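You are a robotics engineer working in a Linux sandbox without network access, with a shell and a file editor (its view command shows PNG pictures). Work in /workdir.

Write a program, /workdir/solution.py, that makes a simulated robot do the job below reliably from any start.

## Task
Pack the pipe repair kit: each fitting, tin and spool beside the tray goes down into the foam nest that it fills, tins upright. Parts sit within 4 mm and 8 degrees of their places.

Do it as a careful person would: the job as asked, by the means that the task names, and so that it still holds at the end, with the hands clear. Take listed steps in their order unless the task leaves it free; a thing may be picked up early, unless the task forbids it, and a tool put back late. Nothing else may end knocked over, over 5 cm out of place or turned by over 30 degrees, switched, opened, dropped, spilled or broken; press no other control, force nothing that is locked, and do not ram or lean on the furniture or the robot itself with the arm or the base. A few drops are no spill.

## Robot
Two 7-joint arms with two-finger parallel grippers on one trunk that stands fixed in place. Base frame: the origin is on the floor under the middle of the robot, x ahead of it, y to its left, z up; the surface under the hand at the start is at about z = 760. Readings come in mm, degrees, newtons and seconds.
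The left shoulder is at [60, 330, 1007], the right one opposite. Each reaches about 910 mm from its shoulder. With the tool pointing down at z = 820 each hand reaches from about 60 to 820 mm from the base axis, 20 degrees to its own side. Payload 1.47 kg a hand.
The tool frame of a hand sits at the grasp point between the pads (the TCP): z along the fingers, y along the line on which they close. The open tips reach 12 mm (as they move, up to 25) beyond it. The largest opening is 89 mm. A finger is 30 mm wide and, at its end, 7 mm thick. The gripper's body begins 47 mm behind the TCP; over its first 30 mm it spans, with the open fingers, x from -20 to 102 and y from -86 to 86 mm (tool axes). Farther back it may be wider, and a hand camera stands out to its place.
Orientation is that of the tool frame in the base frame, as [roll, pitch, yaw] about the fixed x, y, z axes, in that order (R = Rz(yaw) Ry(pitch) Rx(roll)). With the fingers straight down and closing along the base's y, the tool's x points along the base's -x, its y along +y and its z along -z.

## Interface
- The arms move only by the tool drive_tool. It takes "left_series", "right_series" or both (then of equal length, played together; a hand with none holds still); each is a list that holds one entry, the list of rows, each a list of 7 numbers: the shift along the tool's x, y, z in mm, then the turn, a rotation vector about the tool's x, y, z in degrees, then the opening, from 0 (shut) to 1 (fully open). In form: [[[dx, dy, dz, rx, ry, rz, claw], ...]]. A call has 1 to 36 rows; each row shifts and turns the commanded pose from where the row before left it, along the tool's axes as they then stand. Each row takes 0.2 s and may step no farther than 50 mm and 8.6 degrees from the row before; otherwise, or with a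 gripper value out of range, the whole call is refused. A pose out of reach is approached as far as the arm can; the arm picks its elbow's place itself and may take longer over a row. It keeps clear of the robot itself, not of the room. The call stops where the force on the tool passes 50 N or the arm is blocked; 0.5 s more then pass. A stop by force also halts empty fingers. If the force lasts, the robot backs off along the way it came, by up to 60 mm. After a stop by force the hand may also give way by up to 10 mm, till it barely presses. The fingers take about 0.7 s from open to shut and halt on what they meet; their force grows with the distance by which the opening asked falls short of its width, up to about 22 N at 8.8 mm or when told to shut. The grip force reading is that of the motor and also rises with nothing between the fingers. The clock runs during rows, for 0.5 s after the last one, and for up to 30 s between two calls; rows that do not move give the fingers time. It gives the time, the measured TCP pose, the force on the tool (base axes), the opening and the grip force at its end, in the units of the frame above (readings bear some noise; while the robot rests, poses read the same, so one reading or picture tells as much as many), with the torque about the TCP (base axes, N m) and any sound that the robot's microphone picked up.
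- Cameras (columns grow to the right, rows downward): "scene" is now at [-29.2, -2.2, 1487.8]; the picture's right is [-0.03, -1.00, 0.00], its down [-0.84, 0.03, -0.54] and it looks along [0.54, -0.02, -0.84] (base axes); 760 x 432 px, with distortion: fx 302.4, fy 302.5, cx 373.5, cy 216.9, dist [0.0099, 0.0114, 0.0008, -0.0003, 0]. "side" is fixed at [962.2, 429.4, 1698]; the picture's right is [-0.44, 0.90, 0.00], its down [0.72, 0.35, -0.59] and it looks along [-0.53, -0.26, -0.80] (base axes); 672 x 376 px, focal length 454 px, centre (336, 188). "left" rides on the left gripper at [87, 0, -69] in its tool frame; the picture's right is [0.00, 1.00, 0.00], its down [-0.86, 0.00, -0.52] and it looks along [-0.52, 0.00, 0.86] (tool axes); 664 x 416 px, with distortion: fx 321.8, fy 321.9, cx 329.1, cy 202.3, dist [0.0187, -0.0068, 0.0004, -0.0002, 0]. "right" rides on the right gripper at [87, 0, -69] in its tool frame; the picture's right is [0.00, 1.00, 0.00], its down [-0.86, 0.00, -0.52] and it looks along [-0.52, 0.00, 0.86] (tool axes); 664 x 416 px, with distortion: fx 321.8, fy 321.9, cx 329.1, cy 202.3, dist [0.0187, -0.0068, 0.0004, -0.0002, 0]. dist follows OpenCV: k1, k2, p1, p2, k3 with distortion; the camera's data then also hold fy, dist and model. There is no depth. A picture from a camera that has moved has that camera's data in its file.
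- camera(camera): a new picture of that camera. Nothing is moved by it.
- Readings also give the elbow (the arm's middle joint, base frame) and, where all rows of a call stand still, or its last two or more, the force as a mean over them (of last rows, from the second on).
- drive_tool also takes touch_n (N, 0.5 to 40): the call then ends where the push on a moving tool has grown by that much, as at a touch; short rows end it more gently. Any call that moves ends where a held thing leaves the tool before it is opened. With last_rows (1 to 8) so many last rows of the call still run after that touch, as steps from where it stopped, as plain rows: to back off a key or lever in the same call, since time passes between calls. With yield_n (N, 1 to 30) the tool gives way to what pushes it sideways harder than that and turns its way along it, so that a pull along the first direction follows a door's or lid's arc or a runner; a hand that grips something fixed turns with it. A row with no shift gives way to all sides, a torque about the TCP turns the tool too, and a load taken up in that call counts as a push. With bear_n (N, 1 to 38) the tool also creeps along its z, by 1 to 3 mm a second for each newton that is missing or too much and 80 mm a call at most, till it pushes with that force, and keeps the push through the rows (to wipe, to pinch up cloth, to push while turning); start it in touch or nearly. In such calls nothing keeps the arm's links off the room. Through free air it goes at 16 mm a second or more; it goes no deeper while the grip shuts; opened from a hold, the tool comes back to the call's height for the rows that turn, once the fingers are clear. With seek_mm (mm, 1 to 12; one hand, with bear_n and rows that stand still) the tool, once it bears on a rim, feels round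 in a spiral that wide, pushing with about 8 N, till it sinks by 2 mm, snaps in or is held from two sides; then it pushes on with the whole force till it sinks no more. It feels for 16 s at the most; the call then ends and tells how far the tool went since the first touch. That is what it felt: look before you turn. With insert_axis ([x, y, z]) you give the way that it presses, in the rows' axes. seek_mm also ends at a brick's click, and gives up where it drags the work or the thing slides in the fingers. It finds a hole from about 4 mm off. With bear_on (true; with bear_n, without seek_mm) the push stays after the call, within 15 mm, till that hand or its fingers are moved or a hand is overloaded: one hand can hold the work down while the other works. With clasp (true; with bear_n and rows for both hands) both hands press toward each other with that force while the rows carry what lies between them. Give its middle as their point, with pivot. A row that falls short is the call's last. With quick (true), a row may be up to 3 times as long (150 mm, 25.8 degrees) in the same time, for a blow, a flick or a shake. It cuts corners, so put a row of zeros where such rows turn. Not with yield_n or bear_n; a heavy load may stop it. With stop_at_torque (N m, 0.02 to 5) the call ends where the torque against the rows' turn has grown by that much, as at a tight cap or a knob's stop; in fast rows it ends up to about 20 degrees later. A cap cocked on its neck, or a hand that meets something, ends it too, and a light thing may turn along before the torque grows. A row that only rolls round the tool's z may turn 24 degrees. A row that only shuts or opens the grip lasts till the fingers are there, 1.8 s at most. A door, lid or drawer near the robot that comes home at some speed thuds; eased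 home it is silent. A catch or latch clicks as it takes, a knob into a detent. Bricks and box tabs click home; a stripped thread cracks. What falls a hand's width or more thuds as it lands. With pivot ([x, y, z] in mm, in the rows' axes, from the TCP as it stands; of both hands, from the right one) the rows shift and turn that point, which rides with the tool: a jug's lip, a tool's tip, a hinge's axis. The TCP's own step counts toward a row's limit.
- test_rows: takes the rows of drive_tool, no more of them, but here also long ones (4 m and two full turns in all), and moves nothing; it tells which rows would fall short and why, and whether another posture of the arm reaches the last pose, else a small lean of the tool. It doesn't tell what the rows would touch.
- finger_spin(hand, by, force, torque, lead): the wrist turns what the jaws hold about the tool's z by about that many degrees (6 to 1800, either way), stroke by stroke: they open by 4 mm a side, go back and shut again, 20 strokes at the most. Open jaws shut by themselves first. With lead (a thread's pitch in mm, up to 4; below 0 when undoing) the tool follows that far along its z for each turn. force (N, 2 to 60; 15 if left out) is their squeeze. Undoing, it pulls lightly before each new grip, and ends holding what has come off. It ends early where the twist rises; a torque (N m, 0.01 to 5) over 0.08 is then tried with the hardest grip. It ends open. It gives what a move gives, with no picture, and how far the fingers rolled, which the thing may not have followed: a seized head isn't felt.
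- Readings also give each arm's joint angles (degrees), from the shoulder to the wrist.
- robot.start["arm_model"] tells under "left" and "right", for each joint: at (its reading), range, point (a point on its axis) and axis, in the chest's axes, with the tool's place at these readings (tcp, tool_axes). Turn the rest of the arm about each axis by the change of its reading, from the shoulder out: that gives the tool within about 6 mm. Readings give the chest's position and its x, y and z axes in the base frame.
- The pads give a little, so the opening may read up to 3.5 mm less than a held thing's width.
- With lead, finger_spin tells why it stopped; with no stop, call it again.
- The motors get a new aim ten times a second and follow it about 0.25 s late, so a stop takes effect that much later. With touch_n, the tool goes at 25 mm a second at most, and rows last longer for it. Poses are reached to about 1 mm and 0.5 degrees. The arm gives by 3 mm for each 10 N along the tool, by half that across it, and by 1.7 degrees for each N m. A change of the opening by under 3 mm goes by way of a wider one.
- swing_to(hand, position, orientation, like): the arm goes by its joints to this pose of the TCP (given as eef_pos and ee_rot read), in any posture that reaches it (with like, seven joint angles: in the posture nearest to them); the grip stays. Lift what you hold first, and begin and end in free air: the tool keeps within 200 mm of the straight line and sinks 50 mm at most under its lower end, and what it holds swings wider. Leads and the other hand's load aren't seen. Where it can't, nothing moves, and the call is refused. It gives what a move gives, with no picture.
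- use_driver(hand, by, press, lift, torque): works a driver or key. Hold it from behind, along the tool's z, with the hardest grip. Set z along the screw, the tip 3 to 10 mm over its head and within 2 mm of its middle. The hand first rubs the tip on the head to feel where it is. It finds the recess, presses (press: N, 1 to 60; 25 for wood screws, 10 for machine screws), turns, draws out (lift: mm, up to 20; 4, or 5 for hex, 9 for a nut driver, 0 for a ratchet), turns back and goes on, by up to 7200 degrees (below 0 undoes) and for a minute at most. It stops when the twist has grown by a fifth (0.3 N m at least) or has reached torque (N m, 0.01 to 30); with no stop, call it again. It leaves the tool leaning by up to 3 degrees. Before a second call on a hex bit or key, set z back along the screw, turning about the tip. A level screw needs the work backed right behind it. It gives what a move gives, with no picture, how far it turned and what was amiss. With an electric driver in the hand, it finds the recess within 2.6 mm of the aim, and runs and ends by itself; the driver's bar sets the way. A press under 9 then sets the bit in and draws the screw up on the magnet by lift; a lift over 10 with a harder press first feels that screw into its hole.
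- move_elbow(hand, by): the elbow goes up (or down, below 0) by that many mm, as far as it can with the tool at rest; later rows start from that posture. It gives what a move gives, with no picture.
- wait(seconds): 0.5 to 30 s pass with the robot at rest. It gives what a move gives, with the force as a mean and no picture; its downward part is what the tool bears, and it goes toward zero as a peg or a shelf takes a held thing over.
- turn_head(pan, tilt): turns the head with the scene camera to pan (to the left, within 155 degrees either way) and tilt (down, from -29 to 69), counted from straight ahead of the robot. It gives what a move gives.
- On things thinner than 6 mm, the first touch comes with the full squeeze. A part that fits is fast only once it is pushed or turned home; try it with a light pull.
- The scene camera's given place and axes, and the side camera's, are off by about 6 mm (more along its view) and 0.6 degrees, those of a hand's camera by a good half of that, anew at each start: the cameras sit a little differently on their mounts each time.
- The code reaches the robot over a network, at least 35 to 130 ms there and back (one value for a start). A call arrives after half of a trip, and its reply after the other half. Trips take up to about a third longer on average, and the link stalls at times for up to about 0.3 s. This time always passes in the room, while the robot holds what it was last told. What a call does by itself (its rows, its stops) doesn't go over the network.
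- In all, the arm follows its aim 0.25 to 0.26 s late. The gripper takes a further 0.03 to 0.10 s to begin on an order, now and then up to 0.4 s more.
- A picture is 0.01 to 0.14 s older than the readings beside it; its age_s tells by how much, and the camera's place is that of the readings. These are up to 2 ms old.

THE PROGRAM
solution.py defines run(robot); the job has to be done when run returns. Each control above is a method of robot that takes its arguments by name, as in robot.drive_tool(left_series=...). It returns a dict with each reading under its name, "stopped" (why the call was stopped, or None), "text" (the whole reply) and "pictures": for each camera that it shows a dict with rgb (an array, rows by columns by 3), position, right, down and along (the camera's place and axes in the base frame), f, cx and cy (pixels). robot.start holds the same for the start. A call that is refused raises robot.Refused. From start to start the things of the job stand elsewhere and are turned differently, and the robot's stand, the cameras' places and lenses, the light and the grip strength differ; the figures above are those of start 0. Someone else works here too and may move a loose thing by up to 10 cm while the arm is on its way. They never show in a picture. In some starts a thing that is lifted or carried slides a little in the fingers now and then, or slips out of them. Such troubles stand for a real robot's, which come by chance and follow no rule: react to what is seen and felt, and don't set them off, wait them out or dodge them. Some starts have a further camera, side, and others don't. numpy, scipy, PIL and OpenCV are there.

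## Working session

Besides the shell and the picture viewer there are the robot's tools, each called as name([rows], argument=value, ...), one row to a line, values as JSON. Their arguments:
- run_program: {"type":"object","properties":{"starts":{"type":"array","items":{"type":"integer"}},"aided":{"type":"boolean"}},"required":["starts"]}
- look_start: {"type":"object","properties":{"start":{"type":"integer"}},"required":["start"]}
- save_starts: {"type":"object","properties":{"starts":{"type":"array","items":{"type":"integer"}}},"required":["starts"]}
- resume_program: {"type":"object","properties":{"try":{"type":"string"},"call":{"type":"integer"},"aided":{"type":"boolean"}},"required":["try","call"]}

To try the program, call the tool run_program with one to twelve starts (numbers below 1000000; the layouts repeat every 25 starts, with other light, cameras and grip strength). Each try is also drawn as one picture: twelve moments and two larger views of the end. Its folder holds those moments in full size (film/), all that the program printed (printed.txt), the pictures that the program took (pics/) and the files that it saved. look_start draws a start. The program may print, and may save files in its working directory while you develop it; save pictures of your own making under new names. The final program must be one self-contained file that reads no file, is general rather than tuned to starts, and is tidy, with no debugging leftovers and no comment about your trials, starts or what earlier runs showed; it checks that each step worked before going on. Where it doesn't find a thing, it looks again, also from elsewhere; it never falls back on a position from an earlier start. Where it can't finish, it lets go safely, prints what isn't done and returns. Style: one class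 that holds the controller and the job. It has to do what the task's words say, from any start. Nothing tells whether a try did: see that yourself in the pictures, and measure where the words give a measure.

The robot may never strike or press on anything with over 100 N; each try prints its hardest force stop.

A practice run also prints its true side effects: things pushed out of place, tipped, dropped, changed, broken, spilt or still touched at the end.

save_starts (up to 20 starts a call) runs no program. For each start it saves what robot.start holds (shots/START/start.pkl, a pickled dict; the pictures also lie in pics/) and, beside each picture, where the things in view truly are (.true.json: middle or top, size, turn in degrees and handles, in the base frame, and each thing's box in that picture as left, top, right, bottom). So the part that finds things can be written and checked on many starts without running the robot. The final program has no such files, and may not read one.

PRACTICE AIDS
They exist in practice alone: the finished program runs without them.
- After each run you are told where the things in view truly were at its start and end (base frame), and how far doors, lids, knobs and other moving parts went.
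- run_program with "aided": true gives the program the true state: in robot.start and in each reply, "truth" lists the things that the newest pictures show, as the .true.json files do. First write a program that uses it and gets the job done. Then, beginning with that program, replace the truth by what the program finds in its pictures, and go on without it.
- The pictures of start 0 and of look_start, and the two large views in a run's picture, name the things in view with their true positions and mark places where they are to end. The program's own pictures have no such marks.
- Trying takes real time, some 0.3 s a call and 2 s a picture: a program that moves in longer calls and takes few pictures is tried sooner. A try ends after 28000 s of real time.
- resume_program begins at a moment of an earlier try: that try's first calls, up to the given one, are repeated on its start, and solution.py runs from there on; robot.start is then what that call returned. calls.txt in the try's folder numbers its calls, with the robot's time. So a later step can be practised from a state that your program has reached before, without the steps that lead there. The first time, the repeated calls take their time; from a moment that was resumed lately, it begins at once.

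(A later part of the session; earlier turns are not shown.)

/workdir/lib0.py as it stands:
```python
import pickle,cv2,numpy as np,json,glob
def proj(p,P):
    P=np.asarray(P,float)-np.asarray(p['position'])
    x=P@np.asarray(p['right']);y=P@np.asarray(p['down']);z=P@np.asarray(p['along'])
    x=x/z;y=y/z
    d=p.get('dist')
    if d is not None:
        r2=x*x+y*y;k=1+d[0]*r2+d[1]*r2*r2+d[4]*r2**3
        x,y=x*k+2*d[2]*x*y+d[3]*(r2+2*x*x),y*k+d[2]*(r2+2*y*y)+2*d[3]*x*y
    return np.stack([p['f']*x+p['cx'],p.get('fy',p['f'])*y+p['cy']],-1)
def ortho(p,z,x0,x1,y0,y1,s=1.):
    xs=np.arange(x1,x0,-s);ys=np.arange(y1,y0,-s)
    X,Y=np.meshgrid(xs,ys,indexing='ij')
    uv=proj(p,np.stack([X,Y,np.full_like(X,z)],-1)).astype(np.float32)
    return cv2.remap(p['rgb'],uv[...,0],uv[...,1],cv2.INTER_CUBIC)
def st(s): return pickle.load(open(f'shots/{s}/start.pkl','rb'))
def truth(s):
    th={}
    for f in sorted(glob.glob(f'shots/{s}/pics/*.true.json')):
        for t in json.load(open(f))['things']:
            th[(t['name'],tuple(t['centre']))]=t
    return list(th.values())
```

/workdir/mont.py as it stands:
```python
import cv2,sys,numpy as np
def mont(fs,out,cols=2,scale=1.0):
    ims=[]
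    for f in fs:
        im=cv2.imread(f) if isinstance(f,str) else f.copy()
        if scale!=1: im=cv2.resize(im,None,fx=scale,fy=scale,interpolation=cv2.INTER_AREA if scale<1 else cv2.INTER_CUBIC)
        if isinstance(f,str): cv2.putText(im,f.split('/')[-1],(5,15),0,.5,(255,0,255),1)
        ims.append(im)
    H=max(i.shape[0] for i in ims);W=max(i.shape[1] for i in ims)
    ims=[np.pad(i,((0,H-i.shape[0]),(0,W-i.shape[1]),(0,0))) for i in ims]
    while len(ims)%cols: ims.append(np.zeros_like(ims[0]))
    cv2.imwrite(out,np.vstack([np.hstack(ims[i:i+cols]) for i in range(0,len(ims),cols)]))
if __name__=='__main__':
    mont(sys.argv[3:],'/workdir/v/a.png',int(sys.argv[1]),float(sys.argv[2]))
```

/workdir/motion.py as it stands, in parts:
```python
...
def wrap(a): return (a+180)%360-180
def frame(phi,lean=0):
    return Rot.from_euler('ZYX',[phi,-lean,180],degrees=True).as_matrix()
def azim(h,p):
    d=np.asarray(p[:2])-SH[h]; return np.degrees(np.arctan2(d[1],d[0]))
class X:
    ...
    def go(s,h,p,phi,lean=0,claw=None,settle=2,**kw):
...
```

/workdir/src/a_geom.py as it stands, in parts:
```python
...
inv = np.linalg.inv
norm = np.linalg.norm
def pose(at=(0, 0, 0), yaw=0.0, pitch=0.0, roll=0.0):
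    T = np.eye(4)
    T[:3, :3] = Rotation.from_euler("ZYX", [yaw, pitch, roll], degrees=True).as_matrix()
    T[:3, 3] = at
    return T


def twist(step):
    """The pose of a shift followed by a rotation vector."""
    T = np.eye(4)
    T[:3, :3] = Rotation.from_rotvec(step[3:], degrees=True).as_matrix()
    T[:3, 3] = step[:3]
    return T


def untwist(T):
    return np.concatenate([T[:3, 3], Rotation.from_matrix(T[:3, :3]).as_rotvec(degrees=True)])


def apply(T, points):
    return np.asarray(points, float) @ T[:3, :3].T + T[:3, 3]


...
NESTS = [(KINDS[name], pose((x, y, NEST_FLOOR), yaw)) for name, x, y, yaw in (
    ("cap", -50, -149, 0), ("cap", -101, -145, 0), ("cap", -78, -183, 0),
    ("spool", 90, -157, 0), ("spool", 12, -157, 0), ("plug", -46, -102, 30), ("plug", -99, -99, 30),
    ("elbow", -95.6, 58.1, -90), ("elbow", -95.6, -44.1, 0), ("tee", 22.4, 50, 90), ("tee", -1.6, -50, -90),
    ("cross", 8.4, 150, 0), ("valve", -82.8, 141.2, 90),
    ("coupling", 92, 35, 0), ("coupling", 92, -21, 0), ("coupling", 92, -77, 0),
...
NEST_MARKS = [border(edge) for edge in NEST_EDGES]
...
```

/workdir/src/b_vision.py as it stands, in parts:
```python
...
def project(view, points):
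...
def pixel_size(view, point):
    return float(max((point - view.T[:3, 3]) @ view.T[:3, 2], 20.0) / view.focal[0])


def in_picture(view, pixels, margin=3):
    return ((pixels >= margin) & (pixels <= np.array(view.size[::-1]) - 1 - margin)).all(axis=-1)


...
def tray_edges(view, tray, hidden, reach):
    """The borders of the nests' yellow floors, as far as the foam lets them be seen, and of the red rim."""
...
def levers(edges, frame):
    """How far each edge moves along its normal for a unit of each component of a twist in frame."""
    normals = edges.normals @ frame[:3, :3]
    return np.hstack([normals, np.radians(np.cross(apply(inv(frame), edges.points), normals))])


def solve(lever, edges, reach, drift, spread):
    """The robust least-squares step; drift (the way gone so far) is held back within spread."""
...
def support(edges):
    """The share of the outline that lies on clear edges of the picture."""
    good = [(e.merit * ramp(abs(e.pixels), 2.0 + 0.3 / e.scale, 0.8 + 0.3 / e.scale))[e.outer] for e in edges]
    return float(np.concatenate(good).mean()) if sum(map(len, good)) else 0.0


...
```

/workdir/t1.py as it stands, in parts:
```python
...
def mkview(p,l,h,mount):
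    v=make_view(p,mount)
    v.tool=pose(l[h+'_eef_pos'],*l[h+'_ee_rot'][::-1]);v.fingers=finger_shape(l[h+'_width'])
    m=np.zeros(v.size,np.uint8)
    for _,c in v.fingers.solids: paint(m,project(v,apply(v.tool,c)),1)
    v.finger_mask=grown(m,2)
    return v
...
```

View /workdir/v/a.png

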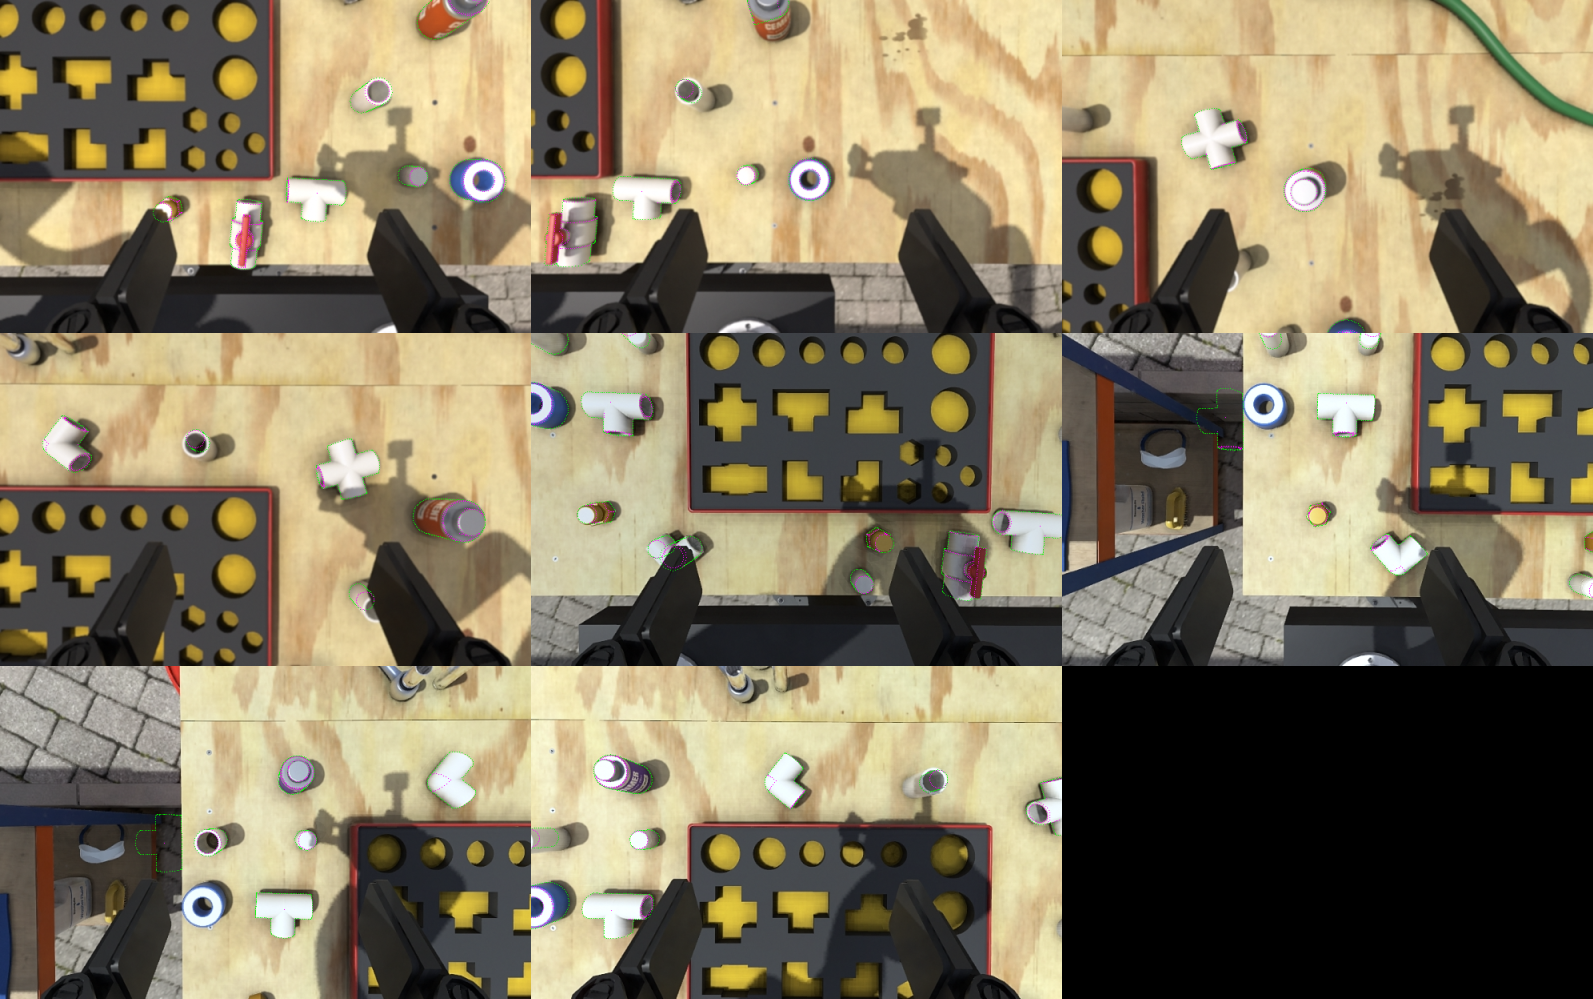

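```bash
cd /workdir; cat > t2.py <<'E'
from t1 import *
from mont import mont
L=pickle.load(open('runs/004_start0/log.pkl','rb'))
M={h:twist(m) for h,m in zip(('left','right'),pickle.load(open('mount0.pkl','rb')))}
items=[(mkview(p,l,c,M[c]),p,0) for c,tag,p,l,t in L if tag in('survey','slip coupling')][1::2]
for s in (3,7,12,16,22,27,31,33,36,38):
    l=st(s)
    for h in('left','right'): items.append((mkview(l['pictures'][h],l,h,np.eye(4)),l['pictures'][h],s))
ims=[]
for v,p,s in items:
    for t in truth(s):
        if 'coupling' not in t['name']: continue
        uv=project(v,t['centre']);r=int(42/pixel_size(v,np.array(t['centre'])))
        if not in_picture(v,uv,r) or v.finger_mask[int(uv[1]),int(uv[0])]: continue
        x,y=uv.astype(int);sl=np.s_[y-r:y+r,x-r:x+r]
        F=v.tint[sl];F=F-np.median(F.reshape(-1,3),0)
        a=p['rgb'][sl][:,:,::-1]
        b=cv2.applyColorMap(np.clip((F[...,1]+.15)/.45*255,0,255).astype(np.uint8),cv2.COLORMAP_TURBO)
        ims+=[cv2.resize(i,(130,130),interpolation=cv2.INTER_CUBIC) for i in (a,b)]
mont(ims[:72],'v/a.png',12,1)
E
python3 t2.py
```

```text
(no output)
```

View /workdir/v/a.png

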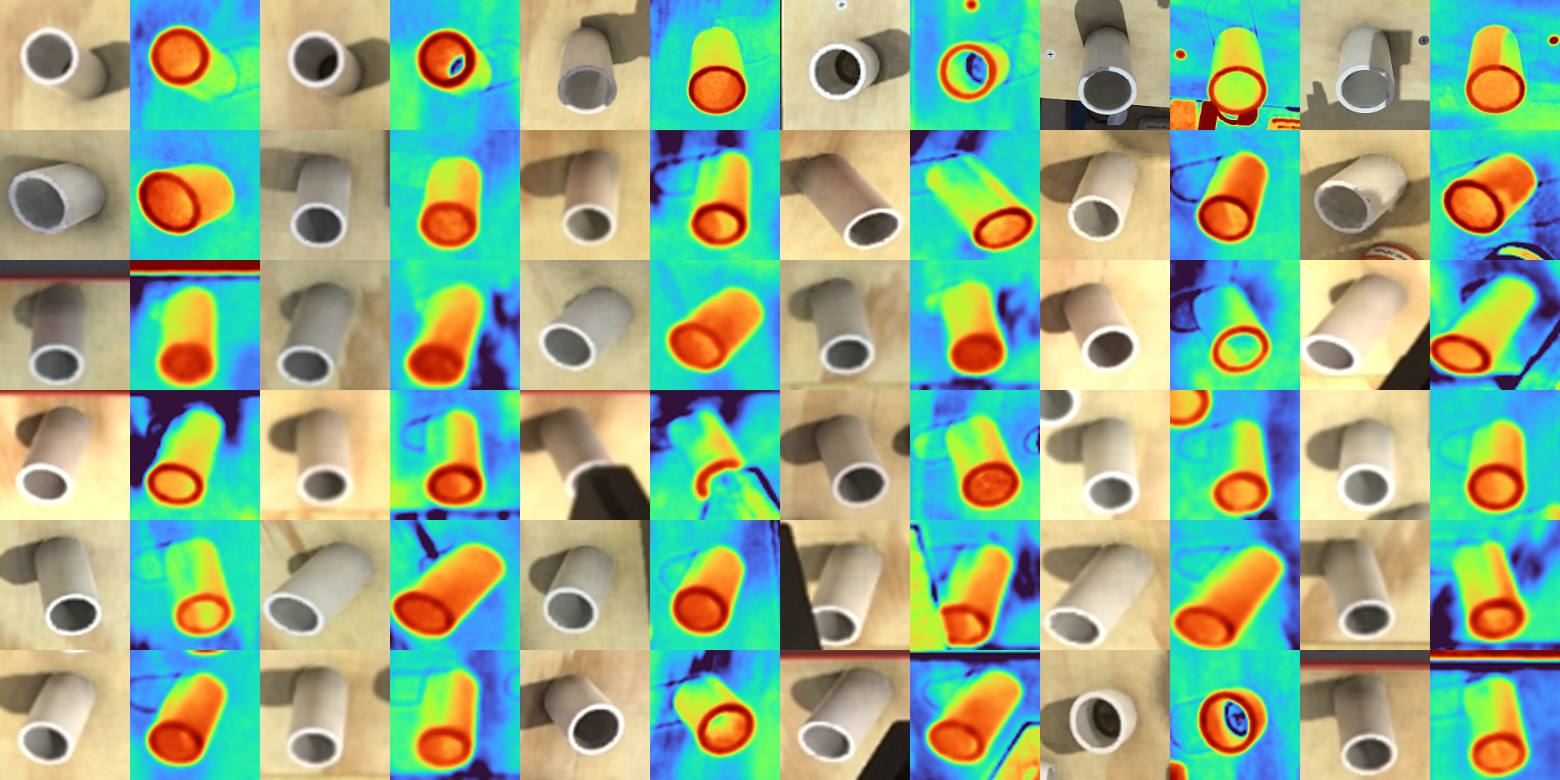

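```bash
cd /workdir; cat > t3.py <<'E'
from t1 import *
L=pickle.load(open('runs/004_start0/log.pkl','rb'))
def calibrate(views,tray,spread):
    mount=np.eye(4);moved=np.zeros(6)
    for reach in (10,7,5,3,2,2):
        for v in views: v.T=v.given@mount
        E=[tray_edges(v,tray,v.finger_mask,reach) for v in views]
        for e in E:
            rim=(abs(apply(inv(tray),e.points))[:,:2]>[127.9,199.9]).any(1);e.rim=rim;e.m0=e.merit.copy();e.merit[rim]=0
        lever=np.concatenate([np.hstack([levers(e,tray),-levers(e,v.T)]) for e,v in zip(E,views)])
        step=solve(lever,E,reach,np.concatenate([moved,untwist(mount)]),np.array([*spread,4,4,4,.4,.4,.4]))
        tray=tray@twist(step[:6]);moved+=step[:6];mount=mount@twist(step[6:])
    return tray,mount,E
allE=[];M={}
for h in ('left','right'):
    views=[mkview(p,l,c,np.eye(4)) for c,tag,p,l,t in L if tag=='tray' and c==h]
    tray,mount,E=calibrate(views,pose((467.8,71.4,760)),(20,20,2,.05,.05,5))
    print(h,untwist(tray),untwist(mount),support(E));M[h]=untwist(mount)
    for v,e in zip(views,E):
        l=levers(e,tray);s=solve(l,[e],2,np.zeros(6),np.array([1,1,.5,.1,.1,.3]));print('   ',s)
        allE.append(np.column_stack([apply(inv(tray),e.points),e.normals@tray[:3,:3],e.offset-l@s,e.m0/e.scale**2,e.rim,e.m0]))
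pickle.dump((M['left'],M['right']),open('mount0.pkl','wb'))
A=np.concatenate(allE);A=A[(A[:,9]>.5)&(abs(A[:,6])<2)]
def ls(J,a):
    w=np.sqrt(a[:,7])
    for i in range(5):
        x=np.linalg.lstsq(J*w[:,None],a[:,6]*w,rcond=None)[0];w=np.sqrt(a[:,7]/(1+((a[:,6]-J@x)/.3)**2))
    return x
N=A[A[:,8]==0];C=np.array([T[:2,3] for k,T in NESTS]);idx=np.array([np.argmin([norm(m[0][:,:2]-p[:2],axis=1).min() for m in NEST_MARKS]) for p in N])
for i,(k,T) in enumerate(NESTS):
    a=N[idx==i];print(k.name,T[:2,3],len(a),ls(np.column_stack([a[:,3],a[:,4],norm(a[:,3:5],axis=1)]),a))
for z in (8,23):
    a=N[abs(N[:,2]-z)<1];print(z,ls(np.column_stack([a[:,5],norm(a[:,3:5],axis=1),np.ones(len(a))]),a),np.median(a[:,6]))
R=A[A[:,8]==1]
for ax in (0,1):
    for sg in (1,-1):
        a=R[R[:,ax]*sg>(127.9,199.9)[ax]];print('rim',ax,sg,len(a),ls(np.column_stack([a[:,3+ax],a[:,5]]),a),np.percentile(a[:,6],[10,50,90]))
E
python3 t3.py
```

```text
left [468.26  71.81 760.66   0.    -0.01   0.  ] [-0.26 -1.3  -4.24  0.04 -0.1  -0.23] 0.5563655557032878
    [ 0.26  0.09  0.11  0.01 -0.01  0.04]
    [-0.15  0.03 -0.05 -0.01 -0.    0.02]
    [ 0.12 -0.14  0.02 -0.01 -0.02 -0.04]
    [-0.01  0.02  0.1   0.01 -0.02  0.03]
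    [-0.12 -0.04 -0.2   0.01 -0.    0.02]
    [-0.01  0.07  0.05  0.    0.03  0.01]
    [ 0.13 -0.23 -0.19 -0.07 -0.02 -0.02]
right [469.01  71.37 760.67   0.03  -0.    -0.04] [-3.37  1.05 -2.12  0.27 -0.2   0.04] 0.5150627794681241
    [ 0.08  0.07  0.03  0.   -0.01  0.03]
    [ 0.01 -0.08 -0.05  0.01 -0.    0.02]
    [ 0.07 -0.15 -0.08 -0.01 -0.   -0.01]
    [ 0.04 -0.01  0.12  0.   -0.02 -0.01]
    [-0.04  0.01 -0.05  0.01 -0.01 -0.01]
    [-0.03  0.04  0.03  0.02  0.04  0.05]
    [ 0.05  0.06 -0.03  0.    0.   -0.04]
cap [ -50. -149.] 215 [ 0.03 -0.04 -0.01]
cap [-101. -145.] 164 [-0.01  0.02  0.05]
cap [ -78. -183.] 128 [-0.01 -0.01  0.11]
spool [  90. -157.] 293 [0.03 0.03 0.09]
spool [  12. -157.] 313 [0.   0.09 0.06]
plug [ -46. -102.] 133 [0.12 0.01 0.03]
plug [-99. -99.] 136 [ 0.07 -0.04 -0.  ]
elbow [-95.6  58.1] 397 [-0.02 -0.03 -0.01]
elbow [-95.6 -44.1] 351 [-0.12 -0.09 -0.07]
tee [22.4 50. ] 382 [ 0.19 -0.08 -0.19]
tee [ -1.6 -50. ] 318 [ 0.13 -0.23 -0.13]
cross [  8.4 150. ] 375 [ 0.06 -0.03 -0.05]
valve [-82.8 141.2] 279 [ 0.3  -0.03 -0.13]
coupling [92. 35.] 177 [0.03 0.01 0.13]
coupling [ 92. -21.] 180 [0.07 0.01 0.15]
coupling [ 92. -77.] 216 [ 0.1  -0.04  0.12]
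primer tin [92. 94.] 219 [-0.03  0.04  0.09]
cement tin [ 92. 161.] 191 [-0.05  0.04  0.12]
8 [ 0.3   0.22 -0.28] 0.030177157961602002
23 [-0.39  0.5  -0.58] 0.018993288517323792
rim 0 1 738 [0.65 0.14] [-0.83 -0.63 -0.39]
rim 0 -1 99 [-7.08 -4.46] [0.25 0.54 0.79]
rim 1 1 90 [ 1.82 -0.19] [-1.48 -1.15 -0.81]
rim 1 -1 8 [3.41 3.66] [-1.85 -1.36  0.23]
```

```bash
cd /workdir; cat motion.py > solution.py; cat >> solution.py <<'E'
def run(robot):
    x=X(robot)
    def swing(h,p,phi,lean=0):
        az=azim(h,p);rel=wrap(phi-az);sg=1 if h=='left' else -1
        like=[-sg*az,0,0,115,0,65,sg*rel]
        t0=x.last['clock'];t=time.time()
        try:
            x.last=robot.swing_to(hand=h,position=list(map(float,p)),orientation=Rot.from_matrix(frame(phi,lean)).as_euler('xyz',degrees=True).tolist(),like=like)
        except robot.Refused as e:
            print('refused',p,phi,e);return
        q,Q=x.pose(h)
        print('swing',h,p,round(rel),'err',(q-p).round(1),'dt %.1f real %.1f'%(x.last['clock']-t0,time.time()-t),np.round(x.last[h+'_joint angles']).astype(int),x.last['stopped'],x.last['text'].split('\n')[0][:200])
    h='right'
    swing(h,[450,-100,930],0)
    for p,rel in (([239,-330,930],0),([239,-330,930],90),([239,-330,930],-160),([270,-330,930],0),([270,-330,930],160),([300,-330,930],160)):
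        swing(h,p,rel)
        print(robot.test_rows(right_series=[[[0,0,140,0,0,0,1]]])['text'][:300])
        x.go(h,[p[0],p[1],815],rel)
        x.go(h,p,rel)
    swing(h,[670,10,930],30)
    x.go(h,[670,10,850],30)
    x.go(h,[670,10,930],30)
    swing(h,[480,50,930],-120)
    swing(h,[480,50,930],170)
    x.go(h,[480,50,840],170)
    for k in range(3):
        for d in ([1,0,0],[0,1,0],[-2,0,0],[0,-.5,0],[0,0,-20],[0,0,20]):
            p0,R0=x.pose(h)
            x.last=robot.drive_tool(right_series=[[[*(R0.T@d),0,0,0,1]]+[[0]*6+[1]]*k])
            p1,R1=x.pose(h)
            x.last=robot.wait(seconds=.6)
            print(k,d,(p1-p0-d).round(1),(x.pose(h)[0]-p0-d).round(1))
    x.go(h,[480,50,930],170)
    swing(h,[300,-520,1000],-100)
    swing('left',[480,50,930],170)
    swing('left',[300,520,1000],100)
E
```

```text
(no output)
```

run_program(starts=[0], aided=true)

```text
start 0: the program ran to its end; ended at 114 s after 71 calls; force stops 0; side effects: none; picture: runs/005_start0/film.png
truly, at the start (base frame, mm): cement tin middle [563.0, -367.0, 796.0], turned 40.0 degrees; primer tin middle [666.0, 359.0, 792.0], turned -134.0 degrees; slip coupling middle [579.0, 471.0, 787.0], turned 3.0 degrees; slip coupling middle [453.0, -266.0, 787.0], turned 129.0 degrees; slip coupling middle [656.0, -42.0, 787.0], turned -96.0 degrees; thread tape spool middle [488.0, 485.0, 771.0], turned 110.0 degrees; thread tape spool middle [339.0, -420.0, 771.0], turned -59.0 degrees; slip cross middle [629.0, -240.0, 777.0], turned 16.0 degrees; slip tee middle [476.0, 374.0, 777.0], turned 88.0 degrees; slip tee middle [314.0, -195.0, 777.0], turned 87.0 degrees; red-handled valve middle [269.0, -100.0, 790.0], turned 174.0 degrees; slip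 elbow middle [661.0, 141.0, 777.0], turned -128.0 degrees; slip elbow middle [286.0, 298.0, 777.0], turned -49.0 degrees; brass hex plug middle [300.0, 10.0, 775.0], turned -26.0 degrees; brass hex plug middle [337.0, 411.0, 775.0], turned -165.0 degrees; pipe end cap middle [579.0, 342.0, 773.0], turned 170.0 degrees
truly, at the end (base frame, mm): cement tin middle [563.0, -367.0, 796.0], turned 40.0 degrees; primer tin middle [666.0, 359.0, 792.0], turned -134.0 degrees; slip coupling middle [579.0, 471.0, 787.0], turned 3.0 degrees; slip coupling middle [453.0, -266.0, 787.0], turned 129.0 degrees; slip coupling middle [656.0, -42.0, 787.0], turned -96.0 degrees; thread tape spool middle [488.0, 485.0, 771.0], turned 110.0 degrees; thread tape spool middle [339.0, -420.0, 771.0], turned -59.0 degrees; slip cross middle [629.0, -240.0, 777.0], turned 16.0 degrees; slip tee middle [476.0, 374.0, 777.0], turned 88.0 degrees; slip tee middle [314.0, -195.0, 777.0], turned 87.0 degrees; red-handled valve middle [269.0, -100.0, 790.0], turned 174.0 degrees; slip elbow middle [661.0, 141.0, 777.0], turned -128.0 degrees; slip elbow middle [286.0, 298.0, 777.0], turned -49.0 degrees; brass hex plug middle [300.0, 10.0, 775.0], turned -26.0 degrees; brass hex plug middle [337.0, 411.0, 775.0], turned -165.0 degrees; pipe end cap middle [579.0, 342.0, 773.0], turned 170.0 degrees
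] 160 err [ 0.1 -0.3  0.6] dt 0.9 real 1.2 [  20  -50  -18  161  -14   68 -146] None clock: 38.2
every row is in reach
right [ 300. -330.  815.] 160 err [-0.6 -0.2 -1. ] [-0.2 -0.1  0.1] n 5 t 39.8 real 1.7 None [  19  -33  -24  173  -21   40 -146] [0.5, 0.3, 0.0] 88.8
right [ 300. -330.  930.] 160 err [0.2 2.9 1.6] [-0.2 -0.1  0.1] n 5 t 41.4 real 2.6 None [  21  -50  -18  161  -15   68 -146] [0.0, -0.6, -0.4] 88.8
swing right [670, 10, 930] 1 err [-0.5  0.   0.1] dt 3.5 real 4.1 [30 57 -3 36  2 86 -2] None clock: 44.9
right [670.  10. 850.] 30 err [ 2.7  1.4 -1.7] [ 0.   0.1 -0.1] n 4 t 46.3 real 2.7 None [30 57 -3 50  2 73 -2] [0.6, -1.1, 0.3] 88.8
right [670.  10. 930.] 30 err [-1.5 -2.3  0.3] [ 0.   0.1 -0.1] n 4 t 47.7 real 1.8 None [30 56 -2 39  2 85 -2] [0.4, 0.5, -0.4] 88.8
swing right [480, 50, 930] -162 err [ 0.4 -0.8  0. ] dt 3.8 real 4.1 [ 59  21 -20  97   8  64 157] None clock: 51.5
swing right [480, 50, 930] 128 err [0.2 0.  0. ] dt 6.3 real 7.1 [  39   20    3   97   -1   63 -127] None clock: 57.8
right [480.  50. 840.] 170 err [-0.4  4.5  2.6] [-0.1 -0.   0.1] n 4 t 59.2 real 2.3 None [  39   27    4  102   -2   51 -126] [0.5, 0.3, 0.6] 88.8
0 [1, 0, 0] [ 0.1 -1.2 -0.9] [ 0.  -1.1 -0.8]
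0 [0, 1, 0] [ 0.1 -1.8  0.1] [ 0.  -1.8  0. ]
0 [-2, 0, 0] [-0.1  0.2 -0.8] [ 0.  0. -1.]
0 [0, -0.5, 0] [-0.1 -0.7 -0.4] [-0.2 -0.8 -0.6]
0 [0, 0, -20] [0.3 0.7 1.7] [0.1 0.5 1. ]
0 [0, 0, 20] [ 0.5  0.5 -1.2] [ 0.6  0.7 -0.9]
1 [1, 0, 0] [-1.  0.  0.] [-1.  0.  0.]
1 [0, 1, 0] [ 0.4 -0.8  0. ] [ 0.4 -0.8  0. ]
1 [-2, 0, 0] [ 0.9 -1.3 -0.1] [ 1.  -1.2 -0.2]
1 [0, -0.5, 0] [0.  0.5 0. ] [0.  0.5 0. ]
1 [0, 0, -20] [-0.6 -0.6  0.3] [-0.3 -0.6  0.3]
1 [0, 0, 20] [-0.6 -0.5  1. ] [-0.6 -0.5  0.8]
2 [1, 0, 0] [ 0.1 -0.1  0.1] [ 0.1 -0.1  0.2]
2 [0, 1, 0] [-0.1  0.  -0.3] [ 0.   0.  -0.2]
2 [-2, 0, 0] [0.5 0.  0. ] [ 0.5  0.  -0.1]
2 [0, -0.5, 0] [0.  0.5 0.1] [0.  0.5 0.1]
2 [0, 0, -20] [-1.   0.2 -1.3] [-1.   0.2 -1.1]
2 [0, 0, 20] [ 0.2  0.7 -0.2] [ 0.2  0.7 -0.4]
right [480.  50. 930.] 170 err [1.7 1.3 2.6] [-0.  -0.1 -0.3] n 4 t 98.7 real 2.1 None [  39   20    4   96   -2   63 -127] [0.1, 0.1, -0.6] 88.8
swing right [300, -520, 1000] -62 err [ 0.  -0.5 -0.2] dt 4.4 real 3.9 [-38 -34   0 142   0  72  62] None clock: 103.1
swing left [480, 50, 930] -156 err [ 0.3 -0.4  0.3] dt 6.2 real 6.4 [  27    9    7  112   -1   59 -155] None clock: 109.3
swing left [300, 520, 1000] 62 err [-0.3  0.4 -0.2] dt 5.0 real 5.2 [-39 -34   0 142   0  72  61] None clock: 114.3
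```

```bash
cd /workdir; cut -c1-260 runs/005_start0/printed.txt | head -42
```

```text
swing right [450, -100, 930] -31 err [-0.4 -0.2 -0.4] dt 4.3 real 3.8 [ 27  -1   4 124   0  57  30] None clock: 4.3
swing right [239, -330, 930] 0 err [ 0.  -0.1 -0.6] dt 2.0 real 1.9 [  0 -67   0 169   0  78   0] None clock: 6.3
every row is in reach
right [ 239. -330.  815.] 0 err [-3.7 -2.2  0.4] [-0.2 -0.1 -0.1] n 5 t 8.4 real 2.0 None [ 34 -74 -54 181 -54  73  35] [-0.1, -0.2, 0.4] 88.8
right [ 239. -330.  930.] 0 err [ 0.1  0.8 -0.1] [-0.2 -0.1 -0.1] n 5 t 10.0 real 1.6 None [ 45 -79 -33 166 -32  91  37] [0.5, -0.1, -0.8] 88.8
swing right [239, -330, 930] 90 err [ 0.1  0.3 -0.7] dt 3.2 real 3.0 [  1 -66  -1 169  -1  78 -89] None clock: 13.2
every row is in reach
right [ 239. -330.  815.] 90 err [-2.4 -1.   3.9] [0.1 0.2 0.4] n 5 t 15.0 real 2.0 None [ 32 -71 -50 181 -50  70 -57] [0.0, 0.9, -0.4] 88.8
right [ 239. -330.  930.] 90 err [ 0.7  3.  -4.5] [ 0.   0.1 -0.2] n 5 t 16.6 real 1.7 None [ 42 -78 -32 167 -31  89 -55] [-0.1, -0.3, 0.6] 88.8
swing right [239, -330, 930] -160 err [-0.3  0.   0.3] dt 4.6 real 5.0 [-20 -69  17 168  16  81 143] None clock: 21.2
right hand would fall short: row 1 (row 1: the arm would meet the robot's body; short by 51.0 mm and 0.0 degrees; another posture of the arm reaches the last pose)
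right [ 239. -330.  815.] -160 err [-0.8  0.  24.6] [-0.3 -0.1  0.3] n 5 t 22.4 real 1.5 None [-15 -64  22 181  23  63 144] [-0.1, 0.1, 0.5] 88.8
right [ 239. -330.  930.] -160 err [ 1.  -0.7  2.5] [ 0.2  0.1 -0.2] n 4 t 23.8 real 1.5 None [-20 -69  17 167  16  81 143] [-0.5, -0.4, 0.1] 88.8
swing right [270, -330, 930] 0 err [0.  0.  0.2] dt 3.5 real 3.6 [  0 -57   0 165   0  72   0] None clock: 27.3
every row is in reach
right [ 270. -330.  815.] 0 err [ 2.6 -2.  -0.3] [-0.3 -0.1 -0. ] n 5 t 28.9 real 1.8 None [  0 -40   0 178   0  42   0] [-0.1, 0.2, 0.0] 88.8
right [ 270. -330.  930.] 0 err [-5.5  1.8  0.2] [ 0.2 -0.1  0. ] n 5 t 30.5 real 1.6 None [  0 -58   0 166   0  72   0] [0.2, -0.5, -0.5] 88.8
swing right [270, -330, 930] 160 err [-0.3  0.4  0.1] dt 3.6 real 3.7 [  18  -58  -16  165  -14   73 -146] None clock: 34.1
every row is in reach
right [ 270. -330.  815.] 160 err [ 0.5 -1.2  0.1] [ 0.1 -0.1  0. ] n 5 t 35.7 real 1.7 None [  15  -43  -23  178  -22   45 -146] [-0.5, -0.1, -0.3] 88.8
right [ 270. -330.  930.] 160 err [-0.1 -0.3  0.5] [-0.4  0.1  0. ] n 5 t 37.3 real 1.8 None [  18  -59  -16  165  -14   73 -146] [0.0, 0.2, 0.7] 88.8
swing right [300, -330, 930] 160 err [ 0.1 -0.3  0.6] dt 0.9 real 1.2 [  20  -50  -18  161  -14   68 -146] None clock: 38.2
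every row is in reach
right [ 300. -330.  815.] 160 err [-0.6 -0.2 -1. ] [-0.2 -0.1  0.1] n 5 t 39.8 real 1.7 None [  19  -33  -24  173  -21   40 -146] [0.5, 0.3, 0.0] 88.8
right [ 300. -330.  930.] 160 err [0.2 2.9 1.6] [-0.2 -0.1  0.1] n 5 t 41.4 real 2.6 None [  21  -50  -18  161  -15   68 -146] [0.0, -0.6, -0.4] 88.8
swing right [670, 10, 930] 1 err [-0.5  0.   0.1] dt 3.5 real 4.1 [30 57 -3 36  2 86 -2] None clock: 44.9
right [670.  10. 850.] 30 err [ 2.7  1.4 -1.7] [ 0.   0.1 -0.1] n 4 t 46.3 real 2.7 None [30 57 -3 50  2 73 -2] [0.6, -1.1, 0.3] 88.8
right [670.  10. 930.] 30 err [-1.5 -2.3  0.3] [ 0.   0.1 -0.1] n 4 t 47.7 real 1.8 None [30 56 -2 39  2 85 -2] [0.4, 0.5, -0.4] 88.8
swing right [480, 50, 930] -162 err [ 0.4 -0.8  0. ] dt 3.8 real 4.1 [ 59  21 -20  97   8  64 157] None clock: 51.5
swing right [480, 50, 930] 128 err [0.2 0.  0. ] dt 6.3 real 7.1 [  39   20    3   97   -1   63 -127] None clock: 57.8
right [480.  50. 840.] 170 err [-0.4  4.5  2.6] [-0.1 -0.   0.1] n 4 t 59.2 real 2.3 None [  39   27    4  102   -2   51 -126] [0.5, 0.3, 0.6] 88.8
0 [1, 0, 0] [ 0.1 -1.2 -0.9] [ 0.  -1.1 -0.8]
0 [0, 1, 0] [ 0.1 -1.8  0.1] [ 0.  -1.8  0. ]
0 [-2, 0, 0] [-0.1  0.2 -0.8] [ 0.  0. -1.]
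0 [0, -0.5, 0] [-0.1 -0.7 -0.4] [-0.2 -0.8 -0.6]
0 [0, 0, -20] [0.3 0.7 1.7] [0.1 0.5 1. ]
0 [0, 0, 20] [ 0.5  0.5 -1.2] [ 0.6  0.7 -0.9]
1 [1, 0, 0] [-1.  0.  0.] [-1.  0.  0.]
1 [0, 1, 0] [ 0.4 -0.8  0. ] [ 0.4 -0.8  0. ]
1 [-2, 0, 0] [ 0.9 -1.3 -0.1] [ 1.  -1.2 -0.2]
1 [0, -0.5, 0] [0.  0.5 0. ] [0.  0.5 0. ]
1 [0, 0, -20] [-0.6 -0.6  0.3] [-0.3 -0.6  0.3]
```

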